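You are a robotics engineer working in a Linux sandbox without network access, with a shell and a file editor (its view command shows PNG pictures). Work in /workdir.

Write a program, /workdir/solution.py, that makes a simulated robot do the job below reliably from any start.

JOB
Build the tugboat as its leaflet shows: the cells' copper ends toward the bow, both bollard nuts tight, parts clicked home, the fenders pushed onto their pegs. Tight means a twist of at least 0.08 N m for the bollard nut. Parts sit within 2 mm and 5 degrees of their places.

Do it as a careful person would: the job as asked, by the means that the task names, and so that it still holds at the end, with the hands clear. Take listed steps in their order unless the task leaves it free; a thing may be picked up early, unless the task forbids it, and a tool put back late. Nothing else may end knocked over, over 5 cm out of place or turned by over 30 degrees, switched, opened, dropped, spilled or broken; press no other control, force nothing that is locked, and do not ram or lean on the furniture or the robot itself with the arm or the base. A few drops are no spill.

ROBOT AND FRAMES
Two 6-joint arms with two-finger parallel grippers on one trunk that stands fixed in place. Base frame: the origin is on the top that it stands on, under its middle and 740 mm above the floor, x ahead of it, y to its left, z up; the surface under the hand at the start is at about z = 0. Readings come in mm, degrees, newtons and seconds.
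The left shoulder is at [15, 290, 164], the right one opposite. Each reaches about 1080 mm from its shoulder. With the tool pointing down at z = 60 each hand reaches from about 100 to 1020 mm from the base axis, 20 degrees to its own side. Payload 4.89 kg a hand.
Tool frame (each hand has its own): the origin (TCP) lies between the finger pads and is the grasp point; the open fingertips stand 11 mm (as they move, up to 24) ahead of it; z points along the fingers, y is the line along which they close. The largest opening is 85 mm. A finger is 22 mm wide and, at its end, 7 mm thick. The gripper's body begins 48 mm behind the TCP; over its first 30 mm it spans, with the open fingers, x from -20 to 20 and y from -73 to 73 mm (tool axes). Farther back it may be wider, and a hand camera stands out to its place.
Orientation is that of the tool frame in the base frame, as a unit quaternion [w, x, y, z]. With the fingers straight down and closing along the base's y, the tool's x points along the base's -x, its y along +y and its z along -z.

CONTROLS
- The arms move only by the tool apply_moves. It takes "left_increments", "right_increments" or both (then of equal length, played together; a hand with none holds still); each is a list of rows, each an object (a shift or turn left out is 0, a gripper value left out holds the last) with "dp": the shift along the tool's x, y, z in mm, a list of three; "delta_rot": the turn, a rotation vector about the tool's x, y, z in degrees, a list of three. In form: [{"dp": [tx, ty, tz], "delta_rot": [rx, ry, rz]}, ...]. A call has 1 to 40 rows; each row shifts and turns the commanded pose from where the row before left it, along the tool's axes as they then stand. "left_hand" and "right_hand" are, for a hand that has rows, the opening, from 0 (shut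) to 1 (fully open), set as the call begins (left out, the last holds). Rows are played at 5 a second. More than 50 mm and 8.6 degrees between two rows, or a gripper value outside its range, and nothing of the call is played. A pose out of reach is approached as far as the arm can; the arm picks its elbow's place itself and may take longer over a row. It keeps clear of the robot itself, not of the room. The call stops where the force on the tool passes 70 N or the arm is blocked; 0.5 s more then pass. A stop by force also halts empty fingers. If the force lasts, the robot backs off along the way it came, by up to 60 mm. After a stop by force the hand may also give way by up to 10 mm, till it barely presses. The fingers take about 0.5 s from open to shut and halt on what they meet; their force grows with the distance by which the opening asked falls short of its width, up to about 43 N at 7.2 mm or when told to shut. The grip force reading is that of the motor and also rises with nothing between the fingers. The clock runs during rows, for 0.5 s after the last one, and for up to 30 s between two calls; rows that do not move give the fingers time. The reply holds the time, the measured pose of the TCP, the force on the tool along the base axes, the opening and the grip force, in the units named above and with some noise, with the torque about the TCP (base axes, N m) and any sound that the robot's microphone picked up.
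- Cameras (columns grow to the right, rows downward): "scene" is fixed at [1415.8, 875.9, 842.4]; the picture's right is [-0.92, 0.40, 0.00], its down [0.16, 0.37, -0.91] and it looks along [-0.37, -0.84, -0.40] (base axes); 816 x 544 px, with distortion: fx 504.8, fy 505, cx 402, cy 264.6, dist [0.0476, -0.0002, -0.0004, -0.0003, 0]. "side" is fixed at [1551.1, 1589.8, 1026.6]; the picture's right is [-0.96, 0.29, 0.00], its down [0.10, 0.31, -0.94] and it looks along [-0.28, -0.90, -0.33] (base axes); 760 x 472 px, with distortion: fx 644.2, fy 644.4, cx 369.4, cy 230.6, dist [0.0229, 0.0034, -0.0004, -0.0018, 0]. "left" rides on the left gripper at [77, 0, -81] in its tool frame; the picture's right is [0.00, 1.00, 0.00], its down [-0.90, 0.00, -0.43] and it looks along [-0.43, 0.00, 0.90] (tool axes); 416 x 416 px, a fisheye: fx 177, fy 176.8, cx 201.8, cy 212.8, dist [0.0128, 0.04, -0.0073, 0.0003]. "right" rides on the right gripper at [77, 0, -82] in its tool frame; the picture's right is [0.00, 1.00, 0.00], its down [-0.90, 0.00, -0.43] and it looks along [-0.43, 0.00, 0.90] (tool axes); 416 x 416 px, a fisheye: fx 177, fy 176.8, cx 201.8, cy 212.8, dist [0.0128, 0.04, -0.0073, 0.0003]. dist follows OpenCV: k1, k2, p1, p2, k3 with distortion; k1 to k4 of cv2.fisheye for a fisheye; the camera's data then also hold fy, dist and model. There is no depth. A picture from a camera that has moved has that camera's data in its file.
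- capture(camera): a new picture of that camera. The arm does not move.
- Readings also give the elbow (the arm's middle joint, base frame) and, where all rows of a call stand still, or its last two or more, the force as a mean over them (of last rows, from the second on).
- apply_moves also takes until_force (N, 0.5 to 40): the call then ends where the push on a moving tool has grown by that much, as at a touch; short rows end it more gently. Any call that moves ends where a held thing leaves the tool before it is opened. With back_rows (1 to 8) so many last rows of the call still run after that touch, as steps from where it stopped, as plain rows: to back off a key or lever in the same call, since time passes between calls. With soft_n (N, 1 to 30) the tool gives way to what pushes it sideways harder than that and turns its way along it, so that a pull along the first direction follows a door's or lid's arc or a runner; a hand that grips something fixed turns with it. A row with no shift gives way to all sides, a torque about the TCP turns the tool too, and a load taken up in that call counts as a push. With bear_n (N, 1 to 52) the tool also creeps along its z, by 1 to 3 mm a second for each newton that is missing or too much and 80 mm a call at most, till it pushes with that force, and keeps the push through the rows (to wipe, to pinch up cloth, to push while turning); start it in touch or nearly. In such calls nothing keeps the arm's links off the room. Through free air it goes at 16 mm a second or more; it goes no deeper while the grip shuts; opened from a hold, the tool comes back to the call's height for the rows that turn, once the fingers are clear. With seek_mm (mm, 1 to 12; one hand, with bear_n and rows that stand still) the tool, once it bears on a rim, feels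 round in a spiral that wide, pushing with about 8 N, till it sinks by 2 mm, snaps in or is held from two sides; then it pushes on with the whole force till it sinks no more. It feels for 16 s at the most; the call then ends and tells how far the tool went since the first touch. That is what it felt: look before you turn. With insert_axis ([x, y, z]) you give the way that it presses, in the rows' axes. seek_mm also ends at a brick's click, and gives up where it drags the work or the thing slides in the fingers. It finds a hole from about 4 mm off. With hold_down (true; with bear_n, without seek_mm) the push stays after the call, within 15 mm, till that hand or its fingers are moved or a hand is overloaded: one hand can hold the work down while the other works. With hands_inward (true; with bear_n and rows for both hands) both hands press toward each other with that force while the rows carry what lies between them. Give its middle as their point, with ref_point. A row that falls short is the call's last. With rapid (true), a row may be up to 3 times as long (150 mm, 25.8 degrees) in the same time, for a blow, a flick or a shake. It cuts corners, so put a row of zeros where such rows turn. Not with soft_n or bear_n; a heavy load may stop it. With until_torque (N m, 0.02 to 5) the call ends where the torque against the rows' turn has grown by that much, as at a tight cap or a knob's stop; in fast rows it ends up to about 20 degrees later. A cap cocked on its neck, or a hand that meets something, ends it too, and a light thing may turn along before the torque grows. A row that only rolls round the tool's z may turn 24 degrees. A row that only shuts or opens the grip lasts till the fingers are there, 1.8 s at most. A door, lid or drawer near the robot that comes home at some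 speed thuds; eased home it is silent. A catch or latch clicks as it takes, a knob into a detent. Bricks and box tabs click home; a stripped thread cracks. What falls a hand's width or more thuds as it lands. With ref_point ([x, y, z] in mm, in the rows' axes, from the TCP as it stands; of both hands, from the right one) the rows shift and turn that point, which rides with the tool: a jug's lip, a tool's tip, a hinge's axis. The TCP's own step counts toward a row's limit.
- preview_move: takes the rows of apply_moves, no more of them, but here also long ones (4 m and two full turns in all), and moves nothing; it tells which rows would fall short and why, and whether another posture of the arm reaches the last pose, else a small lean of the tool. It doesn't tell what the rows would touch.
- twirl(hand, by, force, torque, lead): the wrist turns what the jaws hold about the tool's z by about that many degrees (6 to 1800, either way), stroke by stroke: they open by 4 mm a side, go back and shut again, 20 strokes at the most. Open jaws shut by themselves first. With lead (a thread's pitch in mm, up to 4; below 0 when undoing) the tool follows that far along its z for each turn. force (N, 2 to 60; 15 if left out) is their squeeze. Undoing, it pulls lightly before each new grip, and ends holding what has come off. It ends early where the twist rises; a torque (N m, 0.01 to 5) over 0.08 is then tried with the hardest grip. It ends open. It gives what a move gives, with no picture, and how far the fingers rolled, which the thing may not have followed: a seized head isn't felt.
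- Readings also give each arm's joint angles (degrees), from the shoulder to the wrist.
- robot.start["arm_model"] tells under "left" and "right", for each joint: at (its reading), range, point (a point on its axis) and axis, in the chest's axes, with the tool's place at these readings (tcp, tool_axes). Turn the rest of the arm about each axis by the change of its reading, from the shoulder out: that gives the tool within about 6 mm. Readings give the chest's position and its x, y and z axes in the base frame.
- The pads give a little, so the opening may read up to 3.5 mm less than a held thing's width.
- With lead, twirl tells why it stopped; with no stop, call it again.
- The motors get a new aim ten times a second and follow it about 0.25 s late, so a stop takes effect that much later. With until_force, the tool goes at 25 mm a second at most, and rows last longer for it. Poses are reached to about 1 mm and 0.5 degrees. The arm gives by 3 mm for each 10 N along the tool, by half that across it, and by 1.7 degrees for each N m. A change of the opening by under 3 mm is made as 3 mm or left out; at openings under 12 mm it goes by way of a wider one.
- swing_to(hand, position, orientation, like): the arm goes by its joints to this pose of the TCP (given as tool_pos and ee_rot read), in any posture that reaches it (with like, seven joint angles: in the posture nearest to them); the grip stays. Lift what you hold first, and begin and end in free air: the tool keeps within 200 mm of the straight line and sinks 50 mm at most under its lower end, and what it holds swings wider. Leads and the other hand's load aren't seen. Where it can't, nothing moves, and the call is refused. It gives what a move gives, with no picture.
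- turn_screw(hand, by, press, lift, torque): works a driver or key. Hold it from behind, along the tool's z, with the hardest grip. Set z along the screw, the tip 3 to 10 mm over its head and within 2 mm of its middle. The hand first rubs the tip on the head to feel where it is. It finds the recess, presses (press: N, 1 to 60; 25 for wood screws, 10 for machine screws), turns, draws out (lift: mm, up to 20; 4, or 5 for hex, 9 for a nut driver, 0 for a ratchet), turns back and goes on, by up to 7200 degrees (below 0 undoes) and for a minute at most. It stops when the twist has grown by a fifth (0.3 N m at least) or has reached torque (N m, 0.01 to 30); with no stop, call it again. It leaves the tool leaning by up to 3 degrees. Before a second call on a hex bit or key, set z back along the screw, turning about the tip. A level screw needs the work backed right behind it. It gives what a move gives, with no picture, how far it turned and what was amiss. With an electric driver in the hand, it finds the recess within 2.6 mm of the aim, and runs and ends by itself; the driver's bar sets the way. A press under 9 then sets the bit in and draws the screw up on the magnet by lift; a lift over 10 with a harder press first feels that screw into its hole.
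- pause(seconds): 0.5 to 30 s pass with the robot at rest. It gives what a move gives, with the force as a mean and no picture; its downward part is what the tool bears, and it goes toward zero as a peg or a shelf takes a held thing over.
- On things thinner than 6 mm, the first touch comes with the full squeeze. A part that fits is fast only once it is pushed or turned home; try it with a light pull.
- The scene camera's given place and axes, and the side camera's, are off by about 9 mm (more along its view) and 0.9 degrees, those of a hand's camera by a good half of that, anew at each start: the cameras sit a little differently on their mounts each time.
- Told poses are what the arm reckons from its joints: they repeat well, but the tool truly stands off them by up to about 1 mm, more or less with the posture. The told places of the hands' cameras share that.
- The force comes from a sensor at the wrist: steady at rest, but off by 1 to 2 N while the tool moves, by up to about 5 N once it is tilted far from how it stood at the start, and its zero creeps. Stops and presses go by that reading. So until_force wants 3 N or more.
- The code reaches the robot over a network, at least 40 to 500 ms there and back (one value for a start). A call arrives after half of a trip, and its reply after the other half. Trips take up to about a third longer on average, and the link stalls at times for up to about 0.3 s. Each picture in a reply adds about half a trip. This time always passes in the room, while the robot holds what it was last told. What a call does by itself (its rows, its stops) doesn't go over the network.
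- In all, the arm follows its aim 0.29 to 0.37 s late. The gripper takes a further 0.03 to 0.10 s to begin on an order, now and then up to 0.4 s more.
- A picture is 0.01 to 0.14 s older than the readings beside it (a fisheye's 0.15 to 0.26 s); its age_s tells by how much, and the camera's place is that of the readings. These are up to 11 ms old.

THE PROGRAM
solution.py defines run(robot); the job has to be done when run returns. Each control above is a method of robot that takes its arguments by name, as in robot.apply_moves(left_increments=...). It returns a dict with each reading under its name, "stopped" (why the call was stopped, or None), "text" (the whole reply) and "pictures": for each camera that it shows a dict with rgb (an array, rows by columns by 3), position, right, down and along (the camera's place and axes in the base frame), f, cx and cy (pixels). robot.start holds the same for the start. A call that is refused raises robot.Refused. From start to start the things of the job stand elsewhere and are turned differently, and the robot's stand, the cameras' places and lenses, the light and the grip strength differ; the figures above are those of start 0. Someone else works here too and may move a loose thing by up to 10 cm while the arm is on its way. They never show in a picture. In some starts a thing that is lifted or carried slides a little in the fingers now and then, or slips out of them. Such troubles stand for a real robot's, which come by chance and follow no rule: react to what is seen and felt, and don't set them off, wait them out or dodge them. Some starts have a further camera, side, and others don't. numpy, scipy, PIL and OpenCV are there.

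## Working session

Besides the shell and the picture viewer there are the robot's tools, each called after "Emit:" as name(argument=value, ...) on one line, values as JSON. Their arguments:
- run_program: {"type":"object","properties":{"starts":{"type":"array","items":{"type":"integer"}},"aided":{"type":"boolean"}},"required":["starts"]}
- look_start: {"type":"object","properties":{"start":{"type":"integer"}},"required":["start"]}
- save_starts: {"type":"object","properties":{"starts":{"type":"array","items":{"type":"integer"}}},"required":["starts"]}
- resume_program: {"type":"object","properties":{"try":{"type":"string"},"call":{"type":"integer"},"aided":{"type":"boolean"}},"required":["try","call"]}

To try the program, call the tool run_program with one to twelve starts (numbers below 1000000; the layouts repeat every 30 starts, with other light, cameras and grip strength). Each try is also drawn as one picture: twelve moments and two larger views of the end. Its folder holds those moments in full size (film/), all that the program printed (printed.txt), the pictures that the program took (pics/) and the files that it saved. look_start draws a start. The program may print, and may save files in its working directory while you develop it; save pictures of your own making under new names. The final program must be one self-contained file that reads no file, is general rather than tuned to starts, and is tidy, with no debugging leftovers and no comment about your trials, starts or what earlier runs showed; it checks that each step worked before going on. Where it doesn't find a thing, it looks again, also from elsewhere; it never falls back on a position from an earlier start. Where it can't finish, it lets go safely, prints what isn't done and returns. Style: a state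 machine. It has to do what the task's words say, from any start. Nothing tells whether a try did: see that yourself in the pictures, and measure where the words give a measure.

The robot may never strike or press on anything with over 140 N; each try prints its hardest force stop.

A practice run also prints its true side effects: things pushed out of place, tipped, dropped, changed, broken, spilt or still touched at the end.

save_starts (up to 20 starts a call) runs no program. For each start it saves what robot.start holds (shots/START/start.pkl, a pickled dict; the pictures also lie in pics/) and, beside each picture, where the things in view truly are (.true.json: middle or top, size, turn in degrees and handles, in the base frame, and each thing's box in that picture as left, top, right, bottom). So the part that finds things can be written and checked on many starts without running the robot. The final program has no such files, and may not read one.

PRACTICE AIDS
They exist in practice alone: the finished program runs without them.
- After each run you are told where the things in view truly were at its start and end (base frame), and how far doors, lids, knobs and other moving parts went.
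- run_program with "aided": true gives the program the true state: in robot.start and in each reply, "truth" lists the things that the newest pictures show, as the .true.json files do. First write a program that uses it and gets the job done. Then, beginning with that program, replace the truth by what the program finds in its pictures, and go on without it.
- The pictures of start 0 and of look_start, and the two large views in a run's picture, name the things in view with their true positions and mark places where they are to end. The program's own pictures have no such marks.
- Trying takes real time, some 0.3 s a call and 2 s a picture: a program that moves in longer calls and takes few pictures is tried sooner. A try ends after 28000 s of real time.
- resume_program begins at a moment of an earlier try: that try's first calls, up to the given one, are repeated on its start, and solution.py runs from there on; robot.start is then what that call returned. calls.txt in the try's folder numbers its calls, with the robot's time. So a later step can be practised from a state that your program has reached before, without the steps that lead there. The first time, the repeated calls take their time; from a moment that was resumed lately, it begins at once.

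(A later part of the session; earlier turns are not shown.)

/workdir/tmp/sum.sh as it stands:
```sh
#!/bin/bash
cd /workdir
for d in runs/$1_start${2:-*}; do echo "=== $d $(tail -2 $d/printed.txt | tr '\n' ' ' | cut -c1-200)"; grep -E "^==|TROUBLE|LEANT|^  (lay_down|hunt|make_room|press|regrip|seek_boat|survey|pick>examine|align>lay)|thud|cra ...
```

Emit:
run_program(starts=[120,121,125,126,127,129,133,140,143,144,147,149], aided=true)

```text
start 120: the program ran to its end; ended at 2576 s after 1083 calls; force stops 0; side effects: none; picture: runs/028_start120/film.png
truly, at the start (base frame, mm): ballast slug middle [587.0, -413.0, 20.0], turned -73.0 degrees; ballast slug middle [619.0, -281.0, 20.0], turned 131.0 degrees; tugboat deck middle [610.0, -110.0, 26.0], turned 90.0 degrees; tire fender middle [459.0, -366.0, 27.0], turned 90.0 degrees; tire fender middle [459.0, -306.0, 27.0], turned 90.0 degrees; tire fender middle [411.0, -366.0, 27.0], turned 90.0 degrees; tire fender middle [411.0, -306.0, 27.0], turned 90.0 degrees; boat motor middle [650.0, -426.0, 17.0], turned 90.0 degrees; green cell middle [508.0, -263.0, 16.0], turned 1.0 degrees; green cell middle [531.0, -410.0, 16.0], turned 170.0 degrees; bollard nut middle [601.0, 41.0, 18.0], turned 68.0 degrees; bollard nut middle [635.0, 184.0, 18.0], turned -92.0 degrees; tugboat cabin middle [419.0, 134.0, 29.0], turned -162.0 degrees; tow winch middle [633.0, 89.0, 19.0], turned -78.0 degrees; wheelhouse middle [508.0, 62.0, 26.0], turned 90.0 degrees; smokestack middle [432.0, 266.0, 13.0], turned -83.0 degrees
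truly, at the end (base frame, mm): ballast slug middle [470.0, -41.0, 26.0], turned 138.0 degrees; ballast slug middle [468.0, -73.0, 26.0], turned 72.0 degrees; tugboat deck middle [467.0, -107.0, 58.0], turned 87.0 degrees; tire fender middle [414.0, -89.0, 36.0], turned -93.0 degrees; tire fender middle [411.0, -149.0, 36.0], turned 86.0 degrees; tire fender middle [518.0, -154.0, 36.0], turned -93.0 degrees; tire fender middle [521.0, -95.0, 36.0], turned -93.0 degrees; boat motor middle [463.0, -181.0, 29.0], turned 88.0 degrees; green cell middle [481.0, -125.0, 28.0], turned 87.0 degrees; green cell middle [451.0, -124.0, 28.0], turned 87.0 degrees; bollard nut middle [461.0, -209.0, 63.0], turned 109.0 degrees; bollard nut middle [472.0, -13.0, 63.0], turned 82.0 degrees; tugboat cabin middle [468.0, -95.0, 75.0], turned 86.0 degrees; tow winch middle [464.0, -165.0, 68.0], turned -93.0 degrees; wheelhouse middle [469.0, -76.0, 102.0], turned 87.0 degrees; smokestack middle [466.0, -120.0, 107.0], turned 61.0 degrees
troubles {'0examine': 1, '8pick': 9} MB 375

start 121: the program ran to its end; ended at 2108 s after 930 calls; force stops 0; side effects: none; picture: runs/028_start121/film.png
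truly, at the start (base frame, mm): ballast slug middle [597.0, -255.0, 20.0], turned -109.0 degrees; ballast slug middle [646.0, -346.0, 20.0], turned -98.0 degrees; tugboat deck middle [610.0, -110.0, 26.0], turned 90.0 degrees; tire fender middle [459.0, -366.0, 27.0], turned 90.0 degrees; tire fender middle [459.0, -306.0, 27.0], turned 90.0 degrees; tire fender middle [411.0, -366.0, 27.0], turned 90.0 degrees; tire fender middle [411.0, -306.0, 27.0], turned 90.0 degrees; boat motor middle [456.0, -427.0, 17.0], turned -179.0 degrees; green cell middle [657.0, -289.0, 16.0], turned 36.0 degrees; green cell middle [705.0, -420.0, 7.0], turned -79.0 degrees; bollard nut middle [510.0, 120.0, 18.0], turned -150.0 degrees; bollard nut middle [558.0, 207.0, 18.0], turned 150.0 degrees; tugboat cabin middle [353.0, 169.0, 27.0], turned 156.0 degrees; tow winch middle [706.0, -204.0, 13.0], turned -2.0 degrees; wheelhouse middle [508.0, 62.0, 26.0], turned 90.0 degrees; smokestack middle [585.0, 53.0, 31.0], turned 90.0 degrees
truly, at the end (base frame, mm): ballast slug middle [472.0, -47.0, 26.0], turned 52.0 degrees; ballast slug middle [473.0, -78.0, 26.0], turned -90.0 degrees; tugboat deck middle [473.0, -113.0, 58.0], turned 90.0 degrees; tire fender middle [418.0, -157.0, 36.0], turned -91.0 degrees; tire fender middle [419.0, -97.0, 36.0], turned 90.0 degrees; tire fender middle [526.0, -98.0, 36.0], turned 90.0 degrees; tire fender middle [526.0, -158.0, 36.0], turned -90.0 degrees; boat motor middle [472.0, -187.0, 29.0], turned 90.0 degrees; green cell middle [457.0, -130.0, 28.0], turned 90.0 degrees; green cell middle [487.0, -131.0, 28.0], turned 90.0 degrees; bollard nut middle [473.0, -19.0, 63.0], turned 109.0 degrees; bollard nut middle [472.0, -215.0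, 63.0], turned -58.0 degrees; tugboat cabin middle [473.0, -101.0, 75.0], turned 90.0 degrees; tow winch middle [473.0, -171.0, 68.0], turned 89.0 degrees; wheelhouse middle [473.0, -82.0, 102.0], turned 90.0 degrees; smokestack middle [473.0, -126.0, 107.0], turned 147.0 degrees
troubles {'1examine': 1, '1align': 1, '5align': 1} MB 380

start 125: the program ran to its end; ended at 2380 s after 979 calls; force stops 0; side effects: none; picture: runs/028_start125/film.png
truly, at the start (base frame, mm): ballast slug middle [657.0, -156.0, 20.0], turned 77.0 degrees; ballast slug middle [622.0, -322.0, 20.0], turned 171.0 degrees; tugboat deck middle [610.0, -10.0, 26.0], turned 90.0 degrees; tire fender middle [459.0, -266.0, 27.0], turned 90.0 degrees; tire fender middle [459.0, -206.0, 27.0], turned 90.0 degrees; tire fender middle [411.0, -266.0, 27.0], turned 90.0 degrees; tire fender middle [411.0, -206.0, 27.0], turned 90.0 degrees; boat motor middle [509.0, -176.0, 17.0], turned 96.0 degrees; green cell middle [681.0, -340.0, 7.0], turned 51.0 degrees; green cell middle [465.0, -328.0, 16.0], turned -164.0 degrees; bollard nut middle [483.0, 291.0, 18.0], turned 92.0 degrees; bollard nut middle [665.0, 238.0, 18.0], turned 24.0 degrees; tugboat cabin middle [420.0, 205.0, 29.0], turned 90.0 degrees; tow winch middle [693.0, 147.0, 10.0], turned 23.0 degrees; wheelhouse middle [493.0, 160.0, 26.0], turned -45.0 degrees; smokestack middle [585.0, 153.0, 31.0], turned 90.0 degrees
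truly, at the end (base frame, mm): ballast slug middle [475.0, 29.0, 26.0], turned 19.0 degrees; ballast slug middle [474.0, 61.0, 26.0], turned -146.0 degrees; tugboat deck middle [477.0, -5.0, 58.0], turned 92.0 degrees; tire fender middle [425.0, -52.0, 36.0], turned -88.0 degrees; tire fender middle [423.0, 8.0, 36.0], turned 92.0 degrees; tire fender middle [532.0, -48.0, 36.0], turned 92.0 degrees; tire fender middle [530.0, 12.0, 36.0], turned -88.0 degrees; boat motor middle [480.0, -80.0, 29.0], turned 91.0 degrees; green cell middle [492.0, -23.0, 28.0], turned 92.0 degrees; green cell middle [462.0, -24.0, 28.0], turned 93.0 degrees; bollard nut middle [473.0, 89.0, 63.0], turned 131.0 degrees; bollard nut middle [481.0, -107.0, 64.0], turned -20.0 degrees; tugboat cabin middle [477.0, 7.0, 75.0], turned 92.0 degrees; tow winch middle [479.0, -63.0, 68.0], turned 92.0 degrees; wheelhouse middle [476.0, 26.0, 102.0], turned 92.0 degrees; smokestack middle [478.0, -18.0, 107.0], turned 175.0 degrees
troubles {} MB 381

start 126: the program ran to its end; ended at 2377 s after 1049 calls; force stops 0; side effects: none; picture: runs/028_start126/film.png
truly, at the start (base frame, mm): ballast slug middle [515.0, -255.0, 20.0], turned -6.0 degrees; ballast slug middle [597.0, -264.0, 20.0], turned -133.0 degrees; tugboat deck middle [610.0, -110.0, 26.0], turned 90.0 degrees; tire fender middle [459.0, -366.0, 27.0], turned 90.0 degrees; tire fender middle [459.0, -306.0, 27.0], turned 90.0 degrees; tire fender middle [411.0, -366.0, 27.0], turned 90.0 degrees; tire fender middle [411.0, -306.0, 27.0], turned 90.0 degrees; boat motor middle [693.0, -282.0, 10.0], turned -167.0 degrees; green cell middle [599.0, -319.0, 16.0], turned -138.0 degrees;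 green cell middle [592.0, -439.0, 7.0], turned -1.0 degrees; bollard nut middle [495.0, 257.0, 9.0], turned 61.0 degrees; bollard nut middle [574.0, 202.0, 18.0], turned 8.0 degrees; tugboat cabin middle [350.0, 171.0, 27.0], turned 15.0 degrees; tow winch middle [684.0, 64.0, 14.0], turned -47.0 degrees; wheelhouse middle [452.0, 206.0, 26.0], turned -96.0 degrees; smokestack middle [505.0, 49.0, 22.0], turned -9.0 degrees
truly, at the end (base frame, mm): ballast slug middle [471.0, -76.0, 26.0], turned 116.0 degrees; ballast slug middle [471.0, -44.0, 26.0], turned 3.0 degrees; tugboat deck middle [472.0, -110.0, 58.0], turned 90.0 degrees; tire fender middle [418.0, -96.0, 36.0], turned 90.0 degrees; tire fender middle [418.0, -155.0, 36.0], turned -90.0 degrees; tire fender middle [526.0, -155.0, 36.0], turned 91.0 degrees; tire fender middle [525.0, -95.0, 36.0], turned -90.0 degrees; boat motor middle [472.0, -185.0, 29.0], turned 90.0 degrees; green cell middle [457.0, -128.0, 28.0], turned 90.0 degrees; green cell middle [487.0, -128.0, 28.0], turned 90.0 degrees; bollard nut middle [473.0, -212.0, 64.0], turned 135.0 degrees; bollard nut middle [471.0, -16.0, 63.0], turned -157.0 degrees; tugboat cabin middle [472.0, -98.0, 75.0], turned 90.0 degrees; tow winch middle [473.0, -168.0, 68.0], turned -90.0 degrees; wheelhouse middle [472.0, -79.0, 102.0], turned 90.0 degrees; smokestack middle [472.0, -123.0, 107.0], turned 124.0 degrees
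troubles {} MB 375

start 127: the program ran to its end; ended at 2249 s after 929 calls; force stops 0; side effects: none; picture: runs/028_start127/film.png
truly, at the start (base frame, mm): ballast slug middle [624.0, -275.0, 20.0], turned -52.0 degrees; ballast slug middle [697.0, -236.0, 10.0], turned 84.0 degrees; tugboat deck middle [610.0, 40.0, 26.0], turned 90.0 degrees; tire fender middle [459.0, -216.0, 27.0], turned 90.0 degrees; tire fender middle [459.0, -156.0, 27.0], turned 90.0 degrees; tire fender middle [411.0, -216.0, 27.0], turned 90.0 degrees; tire fender middle [411.0, -156.0, 27.0], turned 90.0 degrees; boat motor middle [363.0, -288.0, 13.0], turned 31.0 degrees; green cell middle [519.0, -138.0, 16.0], turned -84.0 degrees; green cell middle [528.0, -268.0, 16.0], turned 26.0 degrees; bollard nut middle [655.0, 262.0, 18.0], turned 90.0 degrees; bollard nut middle [695.0, 348.0, 9.0], turned 97.0 degrees; tugboat cabin middle [420.0, 269.0, 29.0], turned 147.0 degrees; tow winch middle [641.0, 208.0, 19.0], turned -157.0 degrees; wheelhouse middle [508.0, 212.0, 26.0], turned 90.0 degrees; smokestack middle [564.0, 202.0, 22.0], turned -171.0 degrees
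truly, at the end (base frame, mm): ballast slug middle [463.0, 113.0, 26.0], turned -97.0 degrees; ballast slug middle [464.0, 81.0, 26.0], turned -68.0 degrees; tugboat deck middle [465.0, 48.0, 58.0], turned 91.0 degrees; tire fender middle [412.0, 1.0, 36.0], turned -88.0 degrees; tire fender middle [411.0, 61.0, 36.0], turned -89.0 degrees; tire fender middle [518.0, 64.0, 36.0], turned -89.0 degrees; tire fender middle [520.0, 4.0, 36.0], turned 92.0 degrees; green cell middle [450.0, 29.0, 28.0], turned 92.0 degrees; green cell middle [480.0, 30.0, 28.0], turned 92.0 degrees; bollard nut middle [462.0, 141.0, 63.0], turned -156.0 degrees; bollard nut middle [468.0, -55.0, 63.0], turned -48.0 degrees; tugboat cabin middle [465.0, 60.0, 75.0], turned 91.0 degrees; tow winch middle [466.0, -10.0, 68.0], turned 91.0 degrees; wheelhouse middle [464.0, 79.0, 102.0], turned 91.0 degrees; smokestack middle [465.0, 35.0, 107.0], turned -143.0 degrees; wheelhouse roof middle [464.0, 79.0, 124.0], turned -179.0 degrees
troubles {} MB 374

start 129: the program ran to its end; ended at 3183 s after 1259 calls; force stops 0; side effects: none; picture: runs/028_start129/film.png
truly, at the start (base frame, mm): ballast slug middle [455.0, -457.0, 10.0], turned -178.0 degrees; ballast slug middle [702.0, -127.0, 10.0], turned -89.0 degrees; tugboat deck middle [610.0, -110.0, 26.0], turned 90.0 degrees; tire fender middle [459.0, -366.0, 27.0], turned 90.0 degrees; tire fender middle [459.0, -306.0, 27.0], turned 90.0 degrees; tire fender middle [411.0, -366.0, 27.0], turned 90.0 degrees; tire fender middle [411.0, -306.0, 27.0], turned 90.0 degrees; boat motor middle [581.0, -290.0, 17.0], turned -102.0 degrees; green cell middle [561.0, -421.0, 16.0], turned -53.0 degrees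; green cell middle [519.0, -271.0, 16.0], turned 169.0 degrees; bollard nut middle [635.0, 59.0, 18.0], turned -20.0 degrees; bollard nut middle [719.0, 81.0, 9.0], turned 142.0 degrees; tugboat cabin middle [440.0, 81.0, 29.0], turned -31.0 degrees; tow winch middle [510.0, 206.0, 19.0], turned -138.0 degrees; wheelhouse middle [548.0, 53.0, 26.0], turned 157.0 degrees; smokestack middle [662.0, 255.0, 13.0], turned 103.0 degrees
truly, at the end (base frame, mm): ballast slug middle [474.0, -70.0, 26.0], turned 15.0 degrees; ballast slug middle [474.0, -38.0, 26.0], turned -22.0 degrees; tugboat deck middle [474.0, -104.0, 58.0], turned 89.0 degrees; tire fender middle [420.0, -88.0, 36.0], turned -91.0 degrees; tire fender middle [605.0, -227.0, 23.0], turned -58.0 degrees; tire fender middle [527.0, -89.0, 36.0], turned -91.0 degrees; tire fender middle [527.0, -149.0, 36.0], turned 89.0 degrees; boat motor middle [473.0, -178.0, 29.0], turned 89.0 degrees; green cell middle [488.0, -122.0, 28.0], turned 90.0 degrees; green cell middle [458.0, -121.0, 28.0], turned 90.0 degrees; bollard nut middle [475.0, -10.0, 63.0], turned 155.0 degrees; bollard nut middle [473.0, -206.0, 64.0], turned 38.0 degrees; tugboat cabin middle [475.0, -92.0, 75.0], turned 89.0 degrees; tow winch middle [474.0, -162.0, 68.0], turned 89.0 degrees; wheelhouse middle [475.0, -73.0, 102.0], turned 89.0 degrees; smokestack middle [474.0, -117.0, 107.0], turned -89.0 degrees
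Not fitted: aft port fender
troubles {'18lay_down': 1} MB 358

start 133: the program ran to its end; ended at 2252 s after 976 calls; force stops 0; side effects: none; picture: runs/028_start133/film.png
truly, at the start (base frame, mm): ballast slug middle [584.0, -176.0, 20.0], turned 88.0 degrees; ballast slug middle [508.0, -353.0, 10.0], turned 172.0 degrees; tugboat deck middle [610.0, -10.0, 26.0], turned 90.0 degrees; tire fender middle [459.0, -266.0, 27.0], turned 90.0 degrees; tire fender middle [459.0, -206.0, 27.0], turned 90.0 degrees; tire fender middle [411.0, -266.0, 27.0], turned 90.0 degrees; tire fender middle [411.0, -206.0, 27.0], turned 90.0 degrees; boat motor middle [371.0, -351.0, 10.0], turned 8.0 degrees; green cell middle [632.0, -250.0, 16.0], turned 179.0 degrees; green cell middle [642.0, -311.0, 16.0], turned 73.0 degrees; bollard nut middle [593.0, 301.0, 18.0], turned 81.0 degrees; bollard nut middle [437.0, 309.0, 18.0], turned -18.0 degrees; tugboat cabin middle [426.0, 245.0, 29.0], turned 2.0 degrees; tow winch middle [633.0, 262.0, 19.0], turned -76.0 degrees; wheelhouse middle [508.0, 162.0, 26.0], turned 90.0 degrees; smokestack middle [650.0, 345.0, 13.0], turned 95.0 degrees
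truly, at the end (base frame, mm): ballast slug middle [471.0, 55.0, 26.0], turned 160.0 degrees; ballast slug middle [467.0, 23.0, 26.0], turned -136.0 degrees; tugboat deck middle [463.0, -12.0, 58.0], turned 84.0 degrees; tire fender middle [406.0, -50.0, 36.0], turned 84.0 degrees; tire fender middle [512.0, -62.0, 36.0], turned -96.0 degrees; tire fender middle [519.0, -2.0, 36.0], turned -96.0 degrees; tire fender middle [412.0, 9.0, 36.0], turned 84.0 degrees; boat motor middle [456.0, -85.0, 29.0], turned 84.0 degrees; green cell middle [447.0, -28.0, 28.0], turned 84.0 degrees; green cell middle [477.0, -31.0, 28.0], turned 84.0 degrees; bollard nut middle [453.0, -113.0, 63.0], turned -139.0 degrees; bollard nut middle [474.0, 82.0, 63.0], turned 61.0 degrees; tugboat cabin middle [465.0, 0.0, 75.0], turned 84.0 degrees; tow winch middle [457.0, -69.0, 68.0], turned 83.0 degrees; wheelhouse middle [467.0, 19.0, 102.0], turned 84.0 degrees; smokestack middle [462.0, -25.0, 107.0], turned 36.0 degrees
troubles {} MB 379

start 140: the program ran to its end; ended at 2125 s after 883 calls; force stops 0; side effects: none; picture: runs/028_start140/film.png
truly, at the start (base frame, mm): ballast slug middle [521.0, -319.0, 20.0], turned 177.0 degrees; ballast slug middle [577.0, -190.0, 20.0], turned 87.0 degrees; tugboat deck middle [610.0, -10.0, 26.0], turned 90.0 degrees; tire fender middle [459.0, -266.0, 27.0], turned 90.0 degrees; tire fender middle [459.0, -206.0, 27.0], turned 90.0 degrees; tire fender middle [411.0, -266.0, 27.0], turned 90.0 degrees; tire fender middle [411.0, -206.0, 27.0], turned 90.0 degrees; boat motor middle [604.0, -322.0, 17.0], turned 25.0 degrees; green cell middle [452.0, -375.0, 7.0], turned 18.0 degrees; green cell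 middle [616.0, -257.0, 16.0], turned -105.0 degrees; bollard nut middle [575.0, 308.0, 18.0], turned 13.0 degrees; bollard nut middle [688.0, 188.0, 9.0], turned 146.0 degrees; tugboat cabin middle [420.0, 185.0, 29.0], turned -66.0 degrees; tow winch middle [688.0, 80.0, 10.0], turned 178.0 degrees; wheelhouse middle [503.0, 227.0, 26.0], turned -88.0 degrees; smokestack middle [644.0, 153.0, 22.0], turned 172.0 degrees
truly, at the end (base frame, mm): ballast slug middle [460.0, 23.0, 26.0], turned 111.0 degrees; ballast slug middle [462.0, 55.0, 26.0], turned 142.0 degrees; tugboat deck middle [458.0, -11.0, 58.0], turned 86.0 degrees; tire fender middle [402.0, -53.0, 36.0], turned -93.0 degrees; tire fender middle [406.0, 7.0, 36.0], turned -94.0 degrees; tire fender middle [509.0, -59.0, 36.0], turned -94.0 degrees; tire fender middle [513.0, 0.0, 36.0], turned -94.0 degrees; boat motor middle [454.0, -85.0, 29.0], turned 88.0 degrees; green cell middle [442.0, -28.0, 28.0], turned 87.0 degrees; green cell middle [472.0, -30.0, 28.0], turned 87.0 degrees; bollard nut middle [452.0, -113.0, 63.0], turned 110.0 degrees; bollard nut middle [464.0, 83.0, 63.0], turned -46.0 degrees; tugboat cabin middle [459.0, 1.0, 75.0], turned 86.0 degrees; tow winch middle [454.0, -69.0, 68.0], turned 86.0 degrees; wheelhouse middle [460.0, 20.0, 102.0], turned 86.0 degrees; smokestack middle [457.0, -24.0, 107.0], turned -69.0 degrees
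troubles {} MB 375

start 143: the program ran to its end; ended at 1671 s after 762 calls; force stops 0; side effects: none; picture: runs/028_start143/film.png
truly, at the start (base frame, mm): ballast slug middle [477.0, -402.0, 10.0], turned 1.0 degrees; ballast slug middle [702.0, -228.0, 10.0], turned -92.0 degrees; tugboat deck middle [610.0, -60.0, 26.0], turned 90.0 degrees; tire fender middle [459.0, -316.0, 27.0], turned 90.0 degrees; tire fender middle [459.0, -256.0, 27.0], turned 90.0 degrees; tire fender middle [411.0, -316.0, 27.0], turned 90.0 degrees; tire fender middle [411.0, -256.0, 27.0], turned 90.0 degrees; boat motor middle [530.0, -248.0, 17.0], turned -44.0 degrees; green cell middle [582.0, -259.0, 16.0], turned -168.0 degrees; green cell middle [605.0, -229.0, 16.0], turned -26.0 degrees; bollard nut middle [585.0, 253.0, 18.0], turned -70.0 degrees; bollard nut middle [526.0, 216.0, 18.0], turned -140.0 degrees; tugboat cabin middle [393.0, 226.0, 29.0], turned -77.0 degrees; tow winch middle [686.0, 138.0, 14.0], turned -56.0 degrees; wheelhouse middle [508.0, 112.0, 26.0], turned 90.0 degrees; smokestack middle [513.0, 162.0, 22.0], turned -72.0 degrees
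truly, at the end (base frame, mm): ballast slug middle [477.0, -402.0, 10.0], turned 1.0 degrees; ballast slug middle [702.0, -228.0, 10.0], turned -92.0 degrees; tugboat deck middle [461.0, -60.0, 58.0], turned 91.0 degrees; tire fender middle [460.0, -316.0, 27.0], turned 90.0 degrees; tire fender middle [460.0, -256.0, 27.0], turned 90.0 degrees; tire fender middle [515.0, -44.0, 36.0], turned -89.0 degrees; tire fender middle [412.0, -256.0, 27.0], turned 90.0 degrees; boat motor middle [531.0, -248.0, 17.0], turned -44.0 degrees; green cell middle [583.0, -258.0, 16.0], turned -169.0 degrees; green cell middle [605.0, -229.0, 16.0], turned -26.0 degrees; bollard nut middle [586.0, 253.0, 18.0], turned -70.0 degrees; bollard nut middle [461.0, 35.0, 63.0], turned 91.0 degrees; tugboat cabin middle [461.0, -48.0, 75.0], turned 91.0 degrees; tow winch middle [462.0, -118.0, 68.0], turned 90.0 degrees; wheelhouse middle [461.0, -29.0, 102.0], turned 91.0 degrees; smokestack middle [513.0, 162.0, 22.0], turned -72.0 degrees
Not fitted: forward slug, aft slug, port cell, starboard cell, motor, stern nut, smokestack, stack ring, mast, aft starboard fender, forward port fender, aft port fender
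troubles {} MB 270

start 144: the program ran to its end; ended at 1731 s after 705 calls; force stops 0; side effects: none; picture: runs/028_start144/film.png
truly, at the start (base frame, mm): ballast slug middle [604.0, -163.0, 20.0], turned -13.0 degrees; ballast slug middle [701.0, -192.0, 10.0], turned 94.0 degrees; tugboat deck middle [610.0, 40.0, 26.0], turned 90.0 degrees; tire fender middle [459.0, -216.0, 27.0], turned 90.0 degrees; tire fender middle [459.0, -156.0, 27.0], turned 90.0 degrees; tire fender middle [411.0, -216.0, 27.0], turned 90.0 degrees; tire fender middle [411.0, -156.0, 27.0], turned 90.0 degrees; boat motor middle [440.0, -276.0, 17.0], turned 102.0 degrees; green cell middle [547.0, -274.0, 16.0], turned 173.0 degrees; green cell middle [665.0, -262.0, 16.0], turned -123.0 degrees; bollard nut middle [638.0, 274.0, 18.0], turned -145.0 degrees; bollard nut middle [584.0, 260.0, 18.0], turned 21.0 degrees; tugboat cabin middle [412.0, 347.0, 29.0], turned -96.0 degrees; tow winch middle [543.0, 237.0, 19.0], turned 32.0 degrees; wheelhouse middle [564.0, 371.0, 24.0], turned -157.0 degrees; smokestack middle [665.0, 206.0, 22.0], turned -2.0 degrees
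truly, at the end (base frame, mm): ballast slug middle [605.0, -163.0, 20.0], turned -13.0 degrees; ballast slug middle [701.0, -192.0, 10.0], turned 94.0 degrees; tugboat deck middle [459.0, 37.0, 58.0], turned 90.0 degrees; tire fender middle [459.0, -218.0, 27.0], turned 90.0 degrees; tire fender middle [459.0, -158.0, 27.0], turned 90.0 degrees; tire fender middle [513.0, 52.0, 36.0], turned 90.0 degrees; tire fender middle [411.0, -158.0, 27.0], turned 90.0 degrees; boat motor middle [441.0, -277.0, 17.0], turned 102.0 degrees; green cell middle [548.0, -274.0, 16.0], turned 173.0 degrees; green cell middle [666.0, -262.0, 16.0], turned -123.0 degrees; bollard nut middle [639.0, 274.0, 18.0], turned -145.0 degrees; bollard nut middle [459.0, 131.0, 63.0], turned 137.0 degrees; tugboat cabin middle [459.0, 49.0, 75.0], turned 90.0 degrees; tow winch middle [459.0, -21.0, 68.0], turned -90.0 degrees; wheelhouse middle [459.0, 68.0, 102.0], turned 90.0 degrees; smokestack middle [665.0, 206.0, 22.0], turned -2.0 degrees
Not fitted: forward slug, aft slug, port cell, starboard cell, motor, stern nut, smokestack, stack ring, mast, aft starboard fender, forward port fender, aft port fender
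troubles {} MB 270

start 147: the program ran to its end; ended at 1724 s after 786 calls; force stops 0; side effects: none; picture: runs/028_start147/film.png
truly, at the start (base frame, mm): ballast slug middle [622.0, -348.0, 20.0], turned 76.0 degrees; ballast slug middle [523.0, -372.0, 20.0], turned 120.0 degrees; tugboat deck middle [560.0, -60.0, 26.0], turned 90.0 degrees; tire fender middle [409.0, -316.0, 27.0], turned 90.0 degrees; tire fender middle [409.0, -256.0, 27.0], turned 90.0 degrees; tire fender middle [361.0, -316.0, 27.0], turned 90.0 degrees; tire fender middle [361.0, -256.0, 27.0], turned 90.0 degrees; boat motor middle [472.0, -370.0, 17.0], turned 114.0 degrees; green cell middle [614.0, -291.0, 16.0], turned 25.0 degrees; green cell middle [552.0, -214.0, 16.0], turned -151.0 degrees; bollard nut middle [517.0, 171.0, 18.0], turned -86.0 degrees; bollard nut middle [540.0, 252.0, 18.0], turned -12.0 degrees; tugboat cabin middle [363.0, 124.0, 29.0], turned 166.0 degrees; tow winch middle [595.0, 242.0, 19.0], turned -2.0 degrees; wheelhouse middle [400.0, 258.0, 26.0], turned -89.0 degrees; smokestack middle [563.0, 149.0, 22.0], turned -165.0 degrees
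truly, at the end (base frame, mm): ballast slug middle [622.0, -348.0, 20.0], turned 76.0 degrees; ballast slug middle [523.0, -372.0, 20.0], turned 120.0 degrees; tugboat deck middle [407.0, -61.0, 58.0], turned 90.0 degrees; tire fender middle [409.0, -317.0, 27.0], turned 90.0 degrees; tire fender middle [460.0, -46.0, 36.0], turned -90.0 degrees; tire fender middle [361.0, -317.0, 27.0], turned 90.0 degrees; tire fender middle [361.0, -257.0, 27.0], turned 90.0 degrees; boat motor middle [473.0, -370.0, 17.0], turned 114.0 degrees; green cell middle [615.0, -291.0, 16.0], turned 25.0 degrees; green cell middle [553.0, -214.0, 16.0], turned -151.0 degrees; bollard nut middle [407.0, 33.0, 63.0], turned 45.0 degrees; bollard nut middle [540.0, 252.0, 18.0], turned -11.0 degrees; tugboat cabin middle [407.0, -49.0, 75.0], turned 90.0 degrees; tow winch middle [407.0, -119.0, 68.0], turned 90.0 degrees; wheelhouse middle [407.0, -30.0, 102.0], turned 89.0 degrees; smokestack middle [564.0, 149.0, 22.0], turned -165.0 degrees
Not fitted: forward slug, aft slug, port cell, starboard cell, motor, stern nut, smokestack, stack ring, mast, aft starboard fender, forward port fender, aft port fender
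troubles {} MB 259

start 149: the program ran to its end; ended at 1876 s after 876 calls; force stops 0; side effects: none; picture: runs/028_start149/film.png
truly, at the start (base frame, mm): ballast slug middle [643.0, -267.0, 20.0], turned -48.0 degrees; ballast slug middle [645.0, -224.0, 20.0], turned 160.0 degrees; tugboat deck middle [610.0, -60.0, 26.0], turned 90.0 degrees; tire fender middle [459.0, -316.0, 27.0], turned 90.0 degrees; tire fender middle [459.0, -256.0, 27.0], turned 90.0 degrees; tire fender middle [411.0, -316.0, 27.0], turned 90.0 degrees; tire fender middle [411.0, -256.0, 27.0], turned 90.0 degrees; boat motor middle [541.0, -236.0, 17.0], turned -99.0 degrees; green cell middle [681.0, -343.0, 14.0], turned -10.0 degrees; green cell middle [505.0, -364.0, 16.0], turned 111.0 degrees; bollard nut middle [588.0, 155.0, 18.0], turned 33.0 degrees; bollard nut middle [412.0, 253.0, 18.0], turned -24.0 degrees; tugboat cabin middle [420.0, 155.0, 29.0], turned 90.0 degrees; tow winch middle [678.0, 136.0, 17.0], turned 43.0 degrees; wheelhouse middle [492.0, 106.0, 26.0], turned 142.0 degrees; smokestack middle [585.0, 103.0, 31.0], turned 90.0 degrees
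truly, at the end (base frame, mm): ballast slug middle [644.0, -267.0, 20.0], turned -48.0 degrees; ballast slug middle [646.0, -224.0, 20.0], turned 160.0 degrees; tugboat deck middle [460.0, -59.0, 58.0], turned 90.0 degrees; tire fender middle [460.0, -316.0, 27.0], turned 90.0 degrees; tire fender middle [460.0, -256.0, 27.0], turned 90.0 degrees; tire fender middle [514.0, -44.0, 36.0], turned -90.0 degrees; tire fender middle [412.0, -256.0, 27.0], turned 90.0 degrees; boat motor middle [541.0, -236.0, 17.0], turned -99.0 degrees; green cell middle [684.0, -343.0, 14.0], turned -11.0 degrees; green cell middle [505.0, -364.0, 16.0], turned 111.0 degrees; bollard nut middle [461.0, 36.0, 63.0], turned -41.0 degrees; bollard nut middle [413.0, 253.0, 18.0], turned -24.0 degrees; tugboat cabin middle [460.0, -47.0, 75.0], turned 90.0 degrees; tow winch middle [461.0, -117.0, 68.0], turned -89.0 degrees; wheelhouse middle [460.0, -28.0, 102.0], turned 90.0 degrees; smokestack middle [586.0, 103.0, 31.0], turned 90.0 degrees
Not fitted: forward slug, aft slug, port cell, starboard cell, motor, stern nut, smokestack, stack ring, mast, aft starboard fender, forward port fender, aft port fender
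troubles {'4insert': 1} MB 278
```

```bash
cd /workdir; tmp/sum.sh 028 2>&1 | cut -c1-260 | head -90
```

```text
=== runs/028_start120 troubles {'0examine': 1, '8pick': 9} MB 375 
 survey
     examine TROUBLE Trouble('there is no room to look') t156 v33
    make_room press [1] press [5] press [8] lay_down
     pick TROUBLE Trouble('the fingers met something over the winch') t1226 v112
   
     pick TROUBLE Trouble('the fingers met something over the winch') t1253 v116
   
     pick TROUBLE Trouble('the fingers met something over the winch') t1283 v120
   
     pick TROUBLE Trouble('the fingers met something over the winch') t1320 v124
   
     pick TROUBLE Trouble('the fingers met something over the winch') t1355 v128
   
     pick TROUBLE Trouble('the fingers met something over the winch') t1379 v132
   
     pick TROUBLE Trouble('the fingers met something over the winch') t1402 v136
   
     pick TROUBLE Trouble('the fingers met something over the winch') t1431 v140
   
     pick TROUBLE Trouble('the fingers met something over the winch') t1468 v144
    [10] lay_down lay_down [12] hunt [14] lay_down [18]
=== runs/028_start121 troubles {'1examine': 1, '1align': 1, '5align': 1} MB 380 
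 survey press [1]
     examine TROUBLE Trouble('there is no room to look') t246 v43
    make_room
     align TROUBLE Slipped('the slug slipped out of the fingers') t303 v49
    hunt press [5]
     align TROUBLE Slipped('the deck slipped out of the fingers') t606 v91
    hunt press [14] lay_down [18]
=== runs/028_start125 troubles {} MB 381 
 survey lay_down press [1] press [3] make_room lay_down [5] press [6] hunt [8] lay_down lay_down [14] lay_down [18]
=== runs/028_start126 troubles {} MB 375 
 survey press [1] press [3] make_room lay_down [4] lay_down [5] press [7] pick lay_down lay_down [8] lay_down lay_down [10] lay_down [18]
=== runs/028_start127 troubles {} MB 374 
 survey press [1] lay_down press [5] press [7] lay_down [8] lay_down [10] lay_down [18]
=== runs/028_start129 Not fitted: aft port fender troubles {'18lay_down': 1} MB 358 
 survey lay_down press [1] lay_down press [3] make_room [4] press [5] press [7] lay_down lay_down [8] lay_down [10] lay_down [18] lay_down lay_down lay_down lay_down lay_down lay_down lay_down
     lay_down TROUBLE Slipped('the fender slipped out of the fingers') t2707 v247
    hunt lay_down lay_down lay_down lay_down lay_down lay_down lay_down
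=== runs/028_start133 troubles {} MB 379 
 survey press [1] lay_down press [2] lay_down [3] make_room [4] lay_down [5] press [8] lay_down [10] lay_down [18]
=== runs/028_start140 troubles {} MB 375 
 survey press [1] press [5] press [8] lay_down [10] lay_down [18]
=== runs/028_start143 Not fitted: forward slug, aft slug, port cell, starboard cell, motor, stern nut, smokestack, stack ring, mast, aft starboard fender, forward port fender, aft port fender troubles {} MB 270 
 survey press [1] hunt [2] lay_down pick [3] lay_down lay_down lay_down lay_down lay_down lay_down lay_down [4] lay_down pick lay_down lay_down lay_down pick [5] lay_down lay_down lay_down lay_down [6]
=== runs/028_start144 Not fitted: forward slug, aft slug, port cell, starboard cell, motor, stern nut, smokestack, stack ring, mast, aft starboard fender, forward port fender, aft port fender troubles {} MB 270 
 survey press [1] hunt [2] lay_down [3] lay_down lay_down lay_down lay_down [4] pick lay_down lay_down lay_down lay_down pick [5] lay_down lay_down lay_down lay_down [6]
=== runs/028_start147 Not fitted: forward slug, aft slug, port cell, starboard cell, motor, stern nut, smokestack, stack ring, mast, aft starboard fender, forward port fender, aft port fender troubles {} MB 259 
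 survey press [1] hunt hunt hunt hunt [2] pick lay_down [3] lay_down lay_down lay_down lay_down [4] lay_down lay_down lay_down lay_down align lay_down [5] lay_down lay_down lay_down lay_down [6]
=== runs/028_start149 Not fitted: forward slug, aft slug, port cell, starboard cell, motor, stern nut, smokestack, stack ring, mast, aft starboard fender, forward port fender, aft port fender troubles {'4insert': 1} MB 278
 survey survey press [1] hunt hunt [2] lay_down align lay_down pick [3] lay_down lay_down lay_down lay_down lay_down lay_down lay_down [4] lay_down lay_down
     insert TROUBLE Trouble('the wheelhouse does not go in') t1317 v162
    lay_down lay_down lay_down pick [5] lay_down lay_down lay_down lay_down [6]
```

```bash
cd /workdir; awk '/== 18/{p=1} p' runs/028_start129/trace.txt | grep -vE "^    (ease|feel6)" | cut -c1-190 | head -70
```

```text
== 18 aft port fender call 961 t2214
  examine>pick v215 cpu2 fender [ 459.8 -305.5   27.2] up [-1.0, 0.02, 0.02] dtrue [ 0.2 -0.5 -0.2] tilt 90
    grip 0 -> w22.8 at [ 460.3 -305.2   46.2] F[ 0.6  0.  -0.8]
  pick>route v218 cpu27 r tilt 1 yaw 1 load [ 0.3  0.  19. ] ry [ 0. 90.  0.]
    feel3.5 r at [ 527.5 -287.4   42.3] F[ 0.2 -0.2 -0.1] w22.8 row 6 (right hand): TOUCH 
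  lay_down>examine v219 cpu0 
  examine>pick v219 cpu2 fender [ 526.9 -287.3   23. ] up [-1.0, -0.0, 0.0] dtrue [ 0.1  0.3 -0. ] tilt 90
    grip 0 -> w22.8 at [ 527.7 -287.3   35.8] F[ 0.   0.1 -0.3]
  pick>route v222 cpu30 r tilt 0 yaw -151 load [-0.2  0.  12.8] ry [ 0. 90.  0.]
    feel3.5 r at [ 527.5 -287.2   36. ] F[0.1 0.3 2.4] w22.8  
  lay_down>examine v223 cpu0 
  examine>pick v223 cpu2 fender [ 526.5 -287.1   23. ] up [-1.0, -0.0, -0.0] dtrue [ 0.5  0.1 -0. ] tilt 90
    grip 0 -> w9.1 at [ 527.  -287.5   36.4] F[ 0.5 -0.3 -0.2]
  pick>route v226 cpu41 r tilt 0 yaw 119 load [-0.2  0.  13.4] ry [ 69. -69.  69.]
    feel3.5 r at [ 526.9 -287.5   36.4] F[-0.3  0.1  2.2] w9.1  
  lay_down>examine v227 cpu0 
  examine>pick v227 cpu2 fender [ 526.1 -287.3   23.1] up [-1.0, -0.0, 0.0] dtrue [ 0.9  0.3 -0.1] tilt 90
    grip 0 -> w22.8 at [ 526.5 -287.9   36.2] F[-0.8 -0.3  0.4]
  pick>route v230 cpu35 r tilt 0 yaw -0 load [-0.1  0.  13.1] ry [ 0. 90.  0.]
    feel3.5 r at [ 527.9 -286.8   36.1] F[-0.2  0.1  0.2] w22.8 row 6 (right hand): TOUCH 
  lay_down>examine v231 cpu0 
  examine>pick v231 cpu2 fender [ 527.5 -286.5   23.1] up [-1.0, -0.0, 0.0] dtrue [-0.5 -0.5 -0.1] tilt 90
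    grip 0 -> w22.8 at [ 527.5 -287.2   35.8] F[-0.1  0.1 -0.8]
  pick>route v234 cpu37 r tilt 0 yaw 59 load [-0.3  0.  12.7] ry [  0. -90.   0.]
    feel3.5 r at [ 527.1 -286.9   35.8] F[-0.2  0.   0.2] w22.8 row 6 (right hand): TOUCH 
  lay_down>examine v235 cpu0 
  examine>pick v235 cpu2 fender [ 526.9 -286.7   23.1] up [-1.0, -0.0, 0.0] dtrue [ 0.1 -0.3 -0.1] tilt 90
    grip 0 -> w9.1 at [ 526.7 -286.6   36.5] F[ 0.1  0.6 -0.9]
  pick>route v238 cpu45 r tilt 0 yaw 2 load [-0.   0.  13.4] ry [ 69. -69.  69.]
    feel3.5 r at [ 528.2 -287.    36.3] F[0.6 0.2 0.1] w9.1 row 6 (right hand): TOUCH 
  lay_down>examine v239 cpu0 
  examine>pick v239 cpu2 fender [ 527.7 -286.6   23.1] up [-1.0, -0.0, -0.0] dtrue [ 0.3  0.6 -0.1] tilt 90
    grip 0 -> w22.8 at [ 527.5 -286.9   35.5] F[-0.1  0.  -0.5]
  pick>route v242 cpu40 r tilt 0 yaw 59 load [-0.   0.  12.4] ry [ -0. -90.  -0.]
    feel3.5 r at [ 528.3 -287.2   35.8] F[-1.   0.7 -0.5] w22.8 row 6 (right hand): TOUCH 
  lay_down>examine v243 cpu0 
  examine>pick v243 cpu2 fender [ 528.1 -286.5   23.1] up [-1.0, 0.0, 0.0] dtrue [-0.1 -0.5 -0.1] tilt 90
    grip 0 -> w9.1 at [ 527.4 -277.8   38.3] F[-0.1 -0.1  0.9]
  pick>route v246 cpu56 r tilt 30 yaw 91 load [ 0.2  0.  17.7] ry [ 69. -69.  69.]
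    go r at [ 569.5 -257.5   60.1] F[ 0.   0.1 -0.1] w0.0 row 21 (right hand): the held thing left the tool; the commanded pose is now the measured one 
  lay_down TROUBLE Slipped('the fender slipped out of the fingers') t2707 v247
  recover>hunt v247 cpu0 
  hunt>examine v247 cpu1 fender [ 573.5 -264.6   22.4] up [-1.0, -0.05, 0.0] dtrue [-0.5  0.6  0.6] tilt 90
  examine>pick v251 cpu2 fender [ 572.6 -264.6   23.1] up [-1.0, -0.0, -0.0] dtrue [ 0.4  0.6 -0.1] tilt 90
    grip 0 -> w22.8 at [ 572.7 -264.6   35.4] F[ 0.5  0.1 -0.6]
  pick>route v254 cpu39 r tilt 0 yaw 28 load [-0.   0.  12.3] ry [  0. -90.   0.]
    feel3.5 r at [ 576.2 -263.1   35.3] F[-0.4  0.3  0. ] w22.8 row 6 (right hand): TOUCH 
  lay_down>examine v255 cpu0 
  examine>pick v255 cpu2 fender [ 575.7 -262.6   23. ] up [-1.0, -0.0, 0.0] dtrue [ 0.3 -0.4 -0. ] tilt 90
    grip 0 -> w22.8 at [ 576.4 -262.2   35.5] F[ 0.2 -0.4 -0.6]
  pick>route v258 cpu37 r tilt 0 yaw -150 load [-0.1  0.  12.5] ry [  0. -90.   0.]
    feel3.5 r at [ 575.9 -263.1   35.7] F[-0.4  0.   0.9] w22.8  
  lay_down>examine v259 cpu0 
  examine>pick v259 cpu2 fender [ 575. -263.   23.] up [-1.0, -0.0, -0.0] dtrue [-0. -0. -0.] tilt 90
    grip 0 -> w9.1 at [ 574.9 -263.2   36.4] F[ 0.1 -0.1 -1.2]
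  pick>route v262 cpu46 r tilt 0 yaw 121 load [ 0.2  0.  13.4] ry [ 69. -69.  69.]
    feel3.5 r at [ 575.2 -263.1   36.4] F[-0.1  0.2 -0.4] w9.1 row 6 (right hand): TOUCH 
  lay_down>examine v263 cpu0 
  examine>pick v263 cpu2 fender [ 574.7 -263.    23.1] up [-1.0, -0.0, 0.0] dtrue [ 0.3  0.  -0.1] tilt 90
    grip 0 -> w23.1 at [ 575.2 -263.1   36.2] F[ 0.   0.  -0.2]
  pick>route v266 cpu37 r tilt 0 yaw -0 load [ 0.4  0.  13.1] ry [  0. -90.   0.]
    feel3.5 r at [ 575.9 -263.8   36.1] F[0.4 0.3 1.2] w22.8  
  lay_down>examine v267 cpu0 
  examine>pick v267 cpu2 fender [ 575.  -263.4   23. ] up [-1.0, 0.0, -0.0] dtrue [ 0.   0.4 -0. ] tilt 90
    grip 0 -> w9.1 at [ 575.4 -263.6   36.7] F[-0.1  0.6 -0.4]
  pick>route v270 cpu42 r tilt 0 yaw -92 load [ 0.3  0.  13.7] ry [ 69. -69.  69.]
    feel3.5 r at [ 605.9 -227.7   36.6] F[0.5 0.2 0.1] w9.1 row 6 (right hand): TOUCH 
  lay_down>examine v271 cpu1 
  examine>pick v271 cpu2 fender [ 605.7 -227.7   23. ] up [-1.0, -0.0, 0.0] dtrue [ 0.3 -0.3 -0. ] tilt 90
    grip 0 -> w22.8 at [ 606.5 -227.5   36.3] F[-0.2  0.6  0.5]
```

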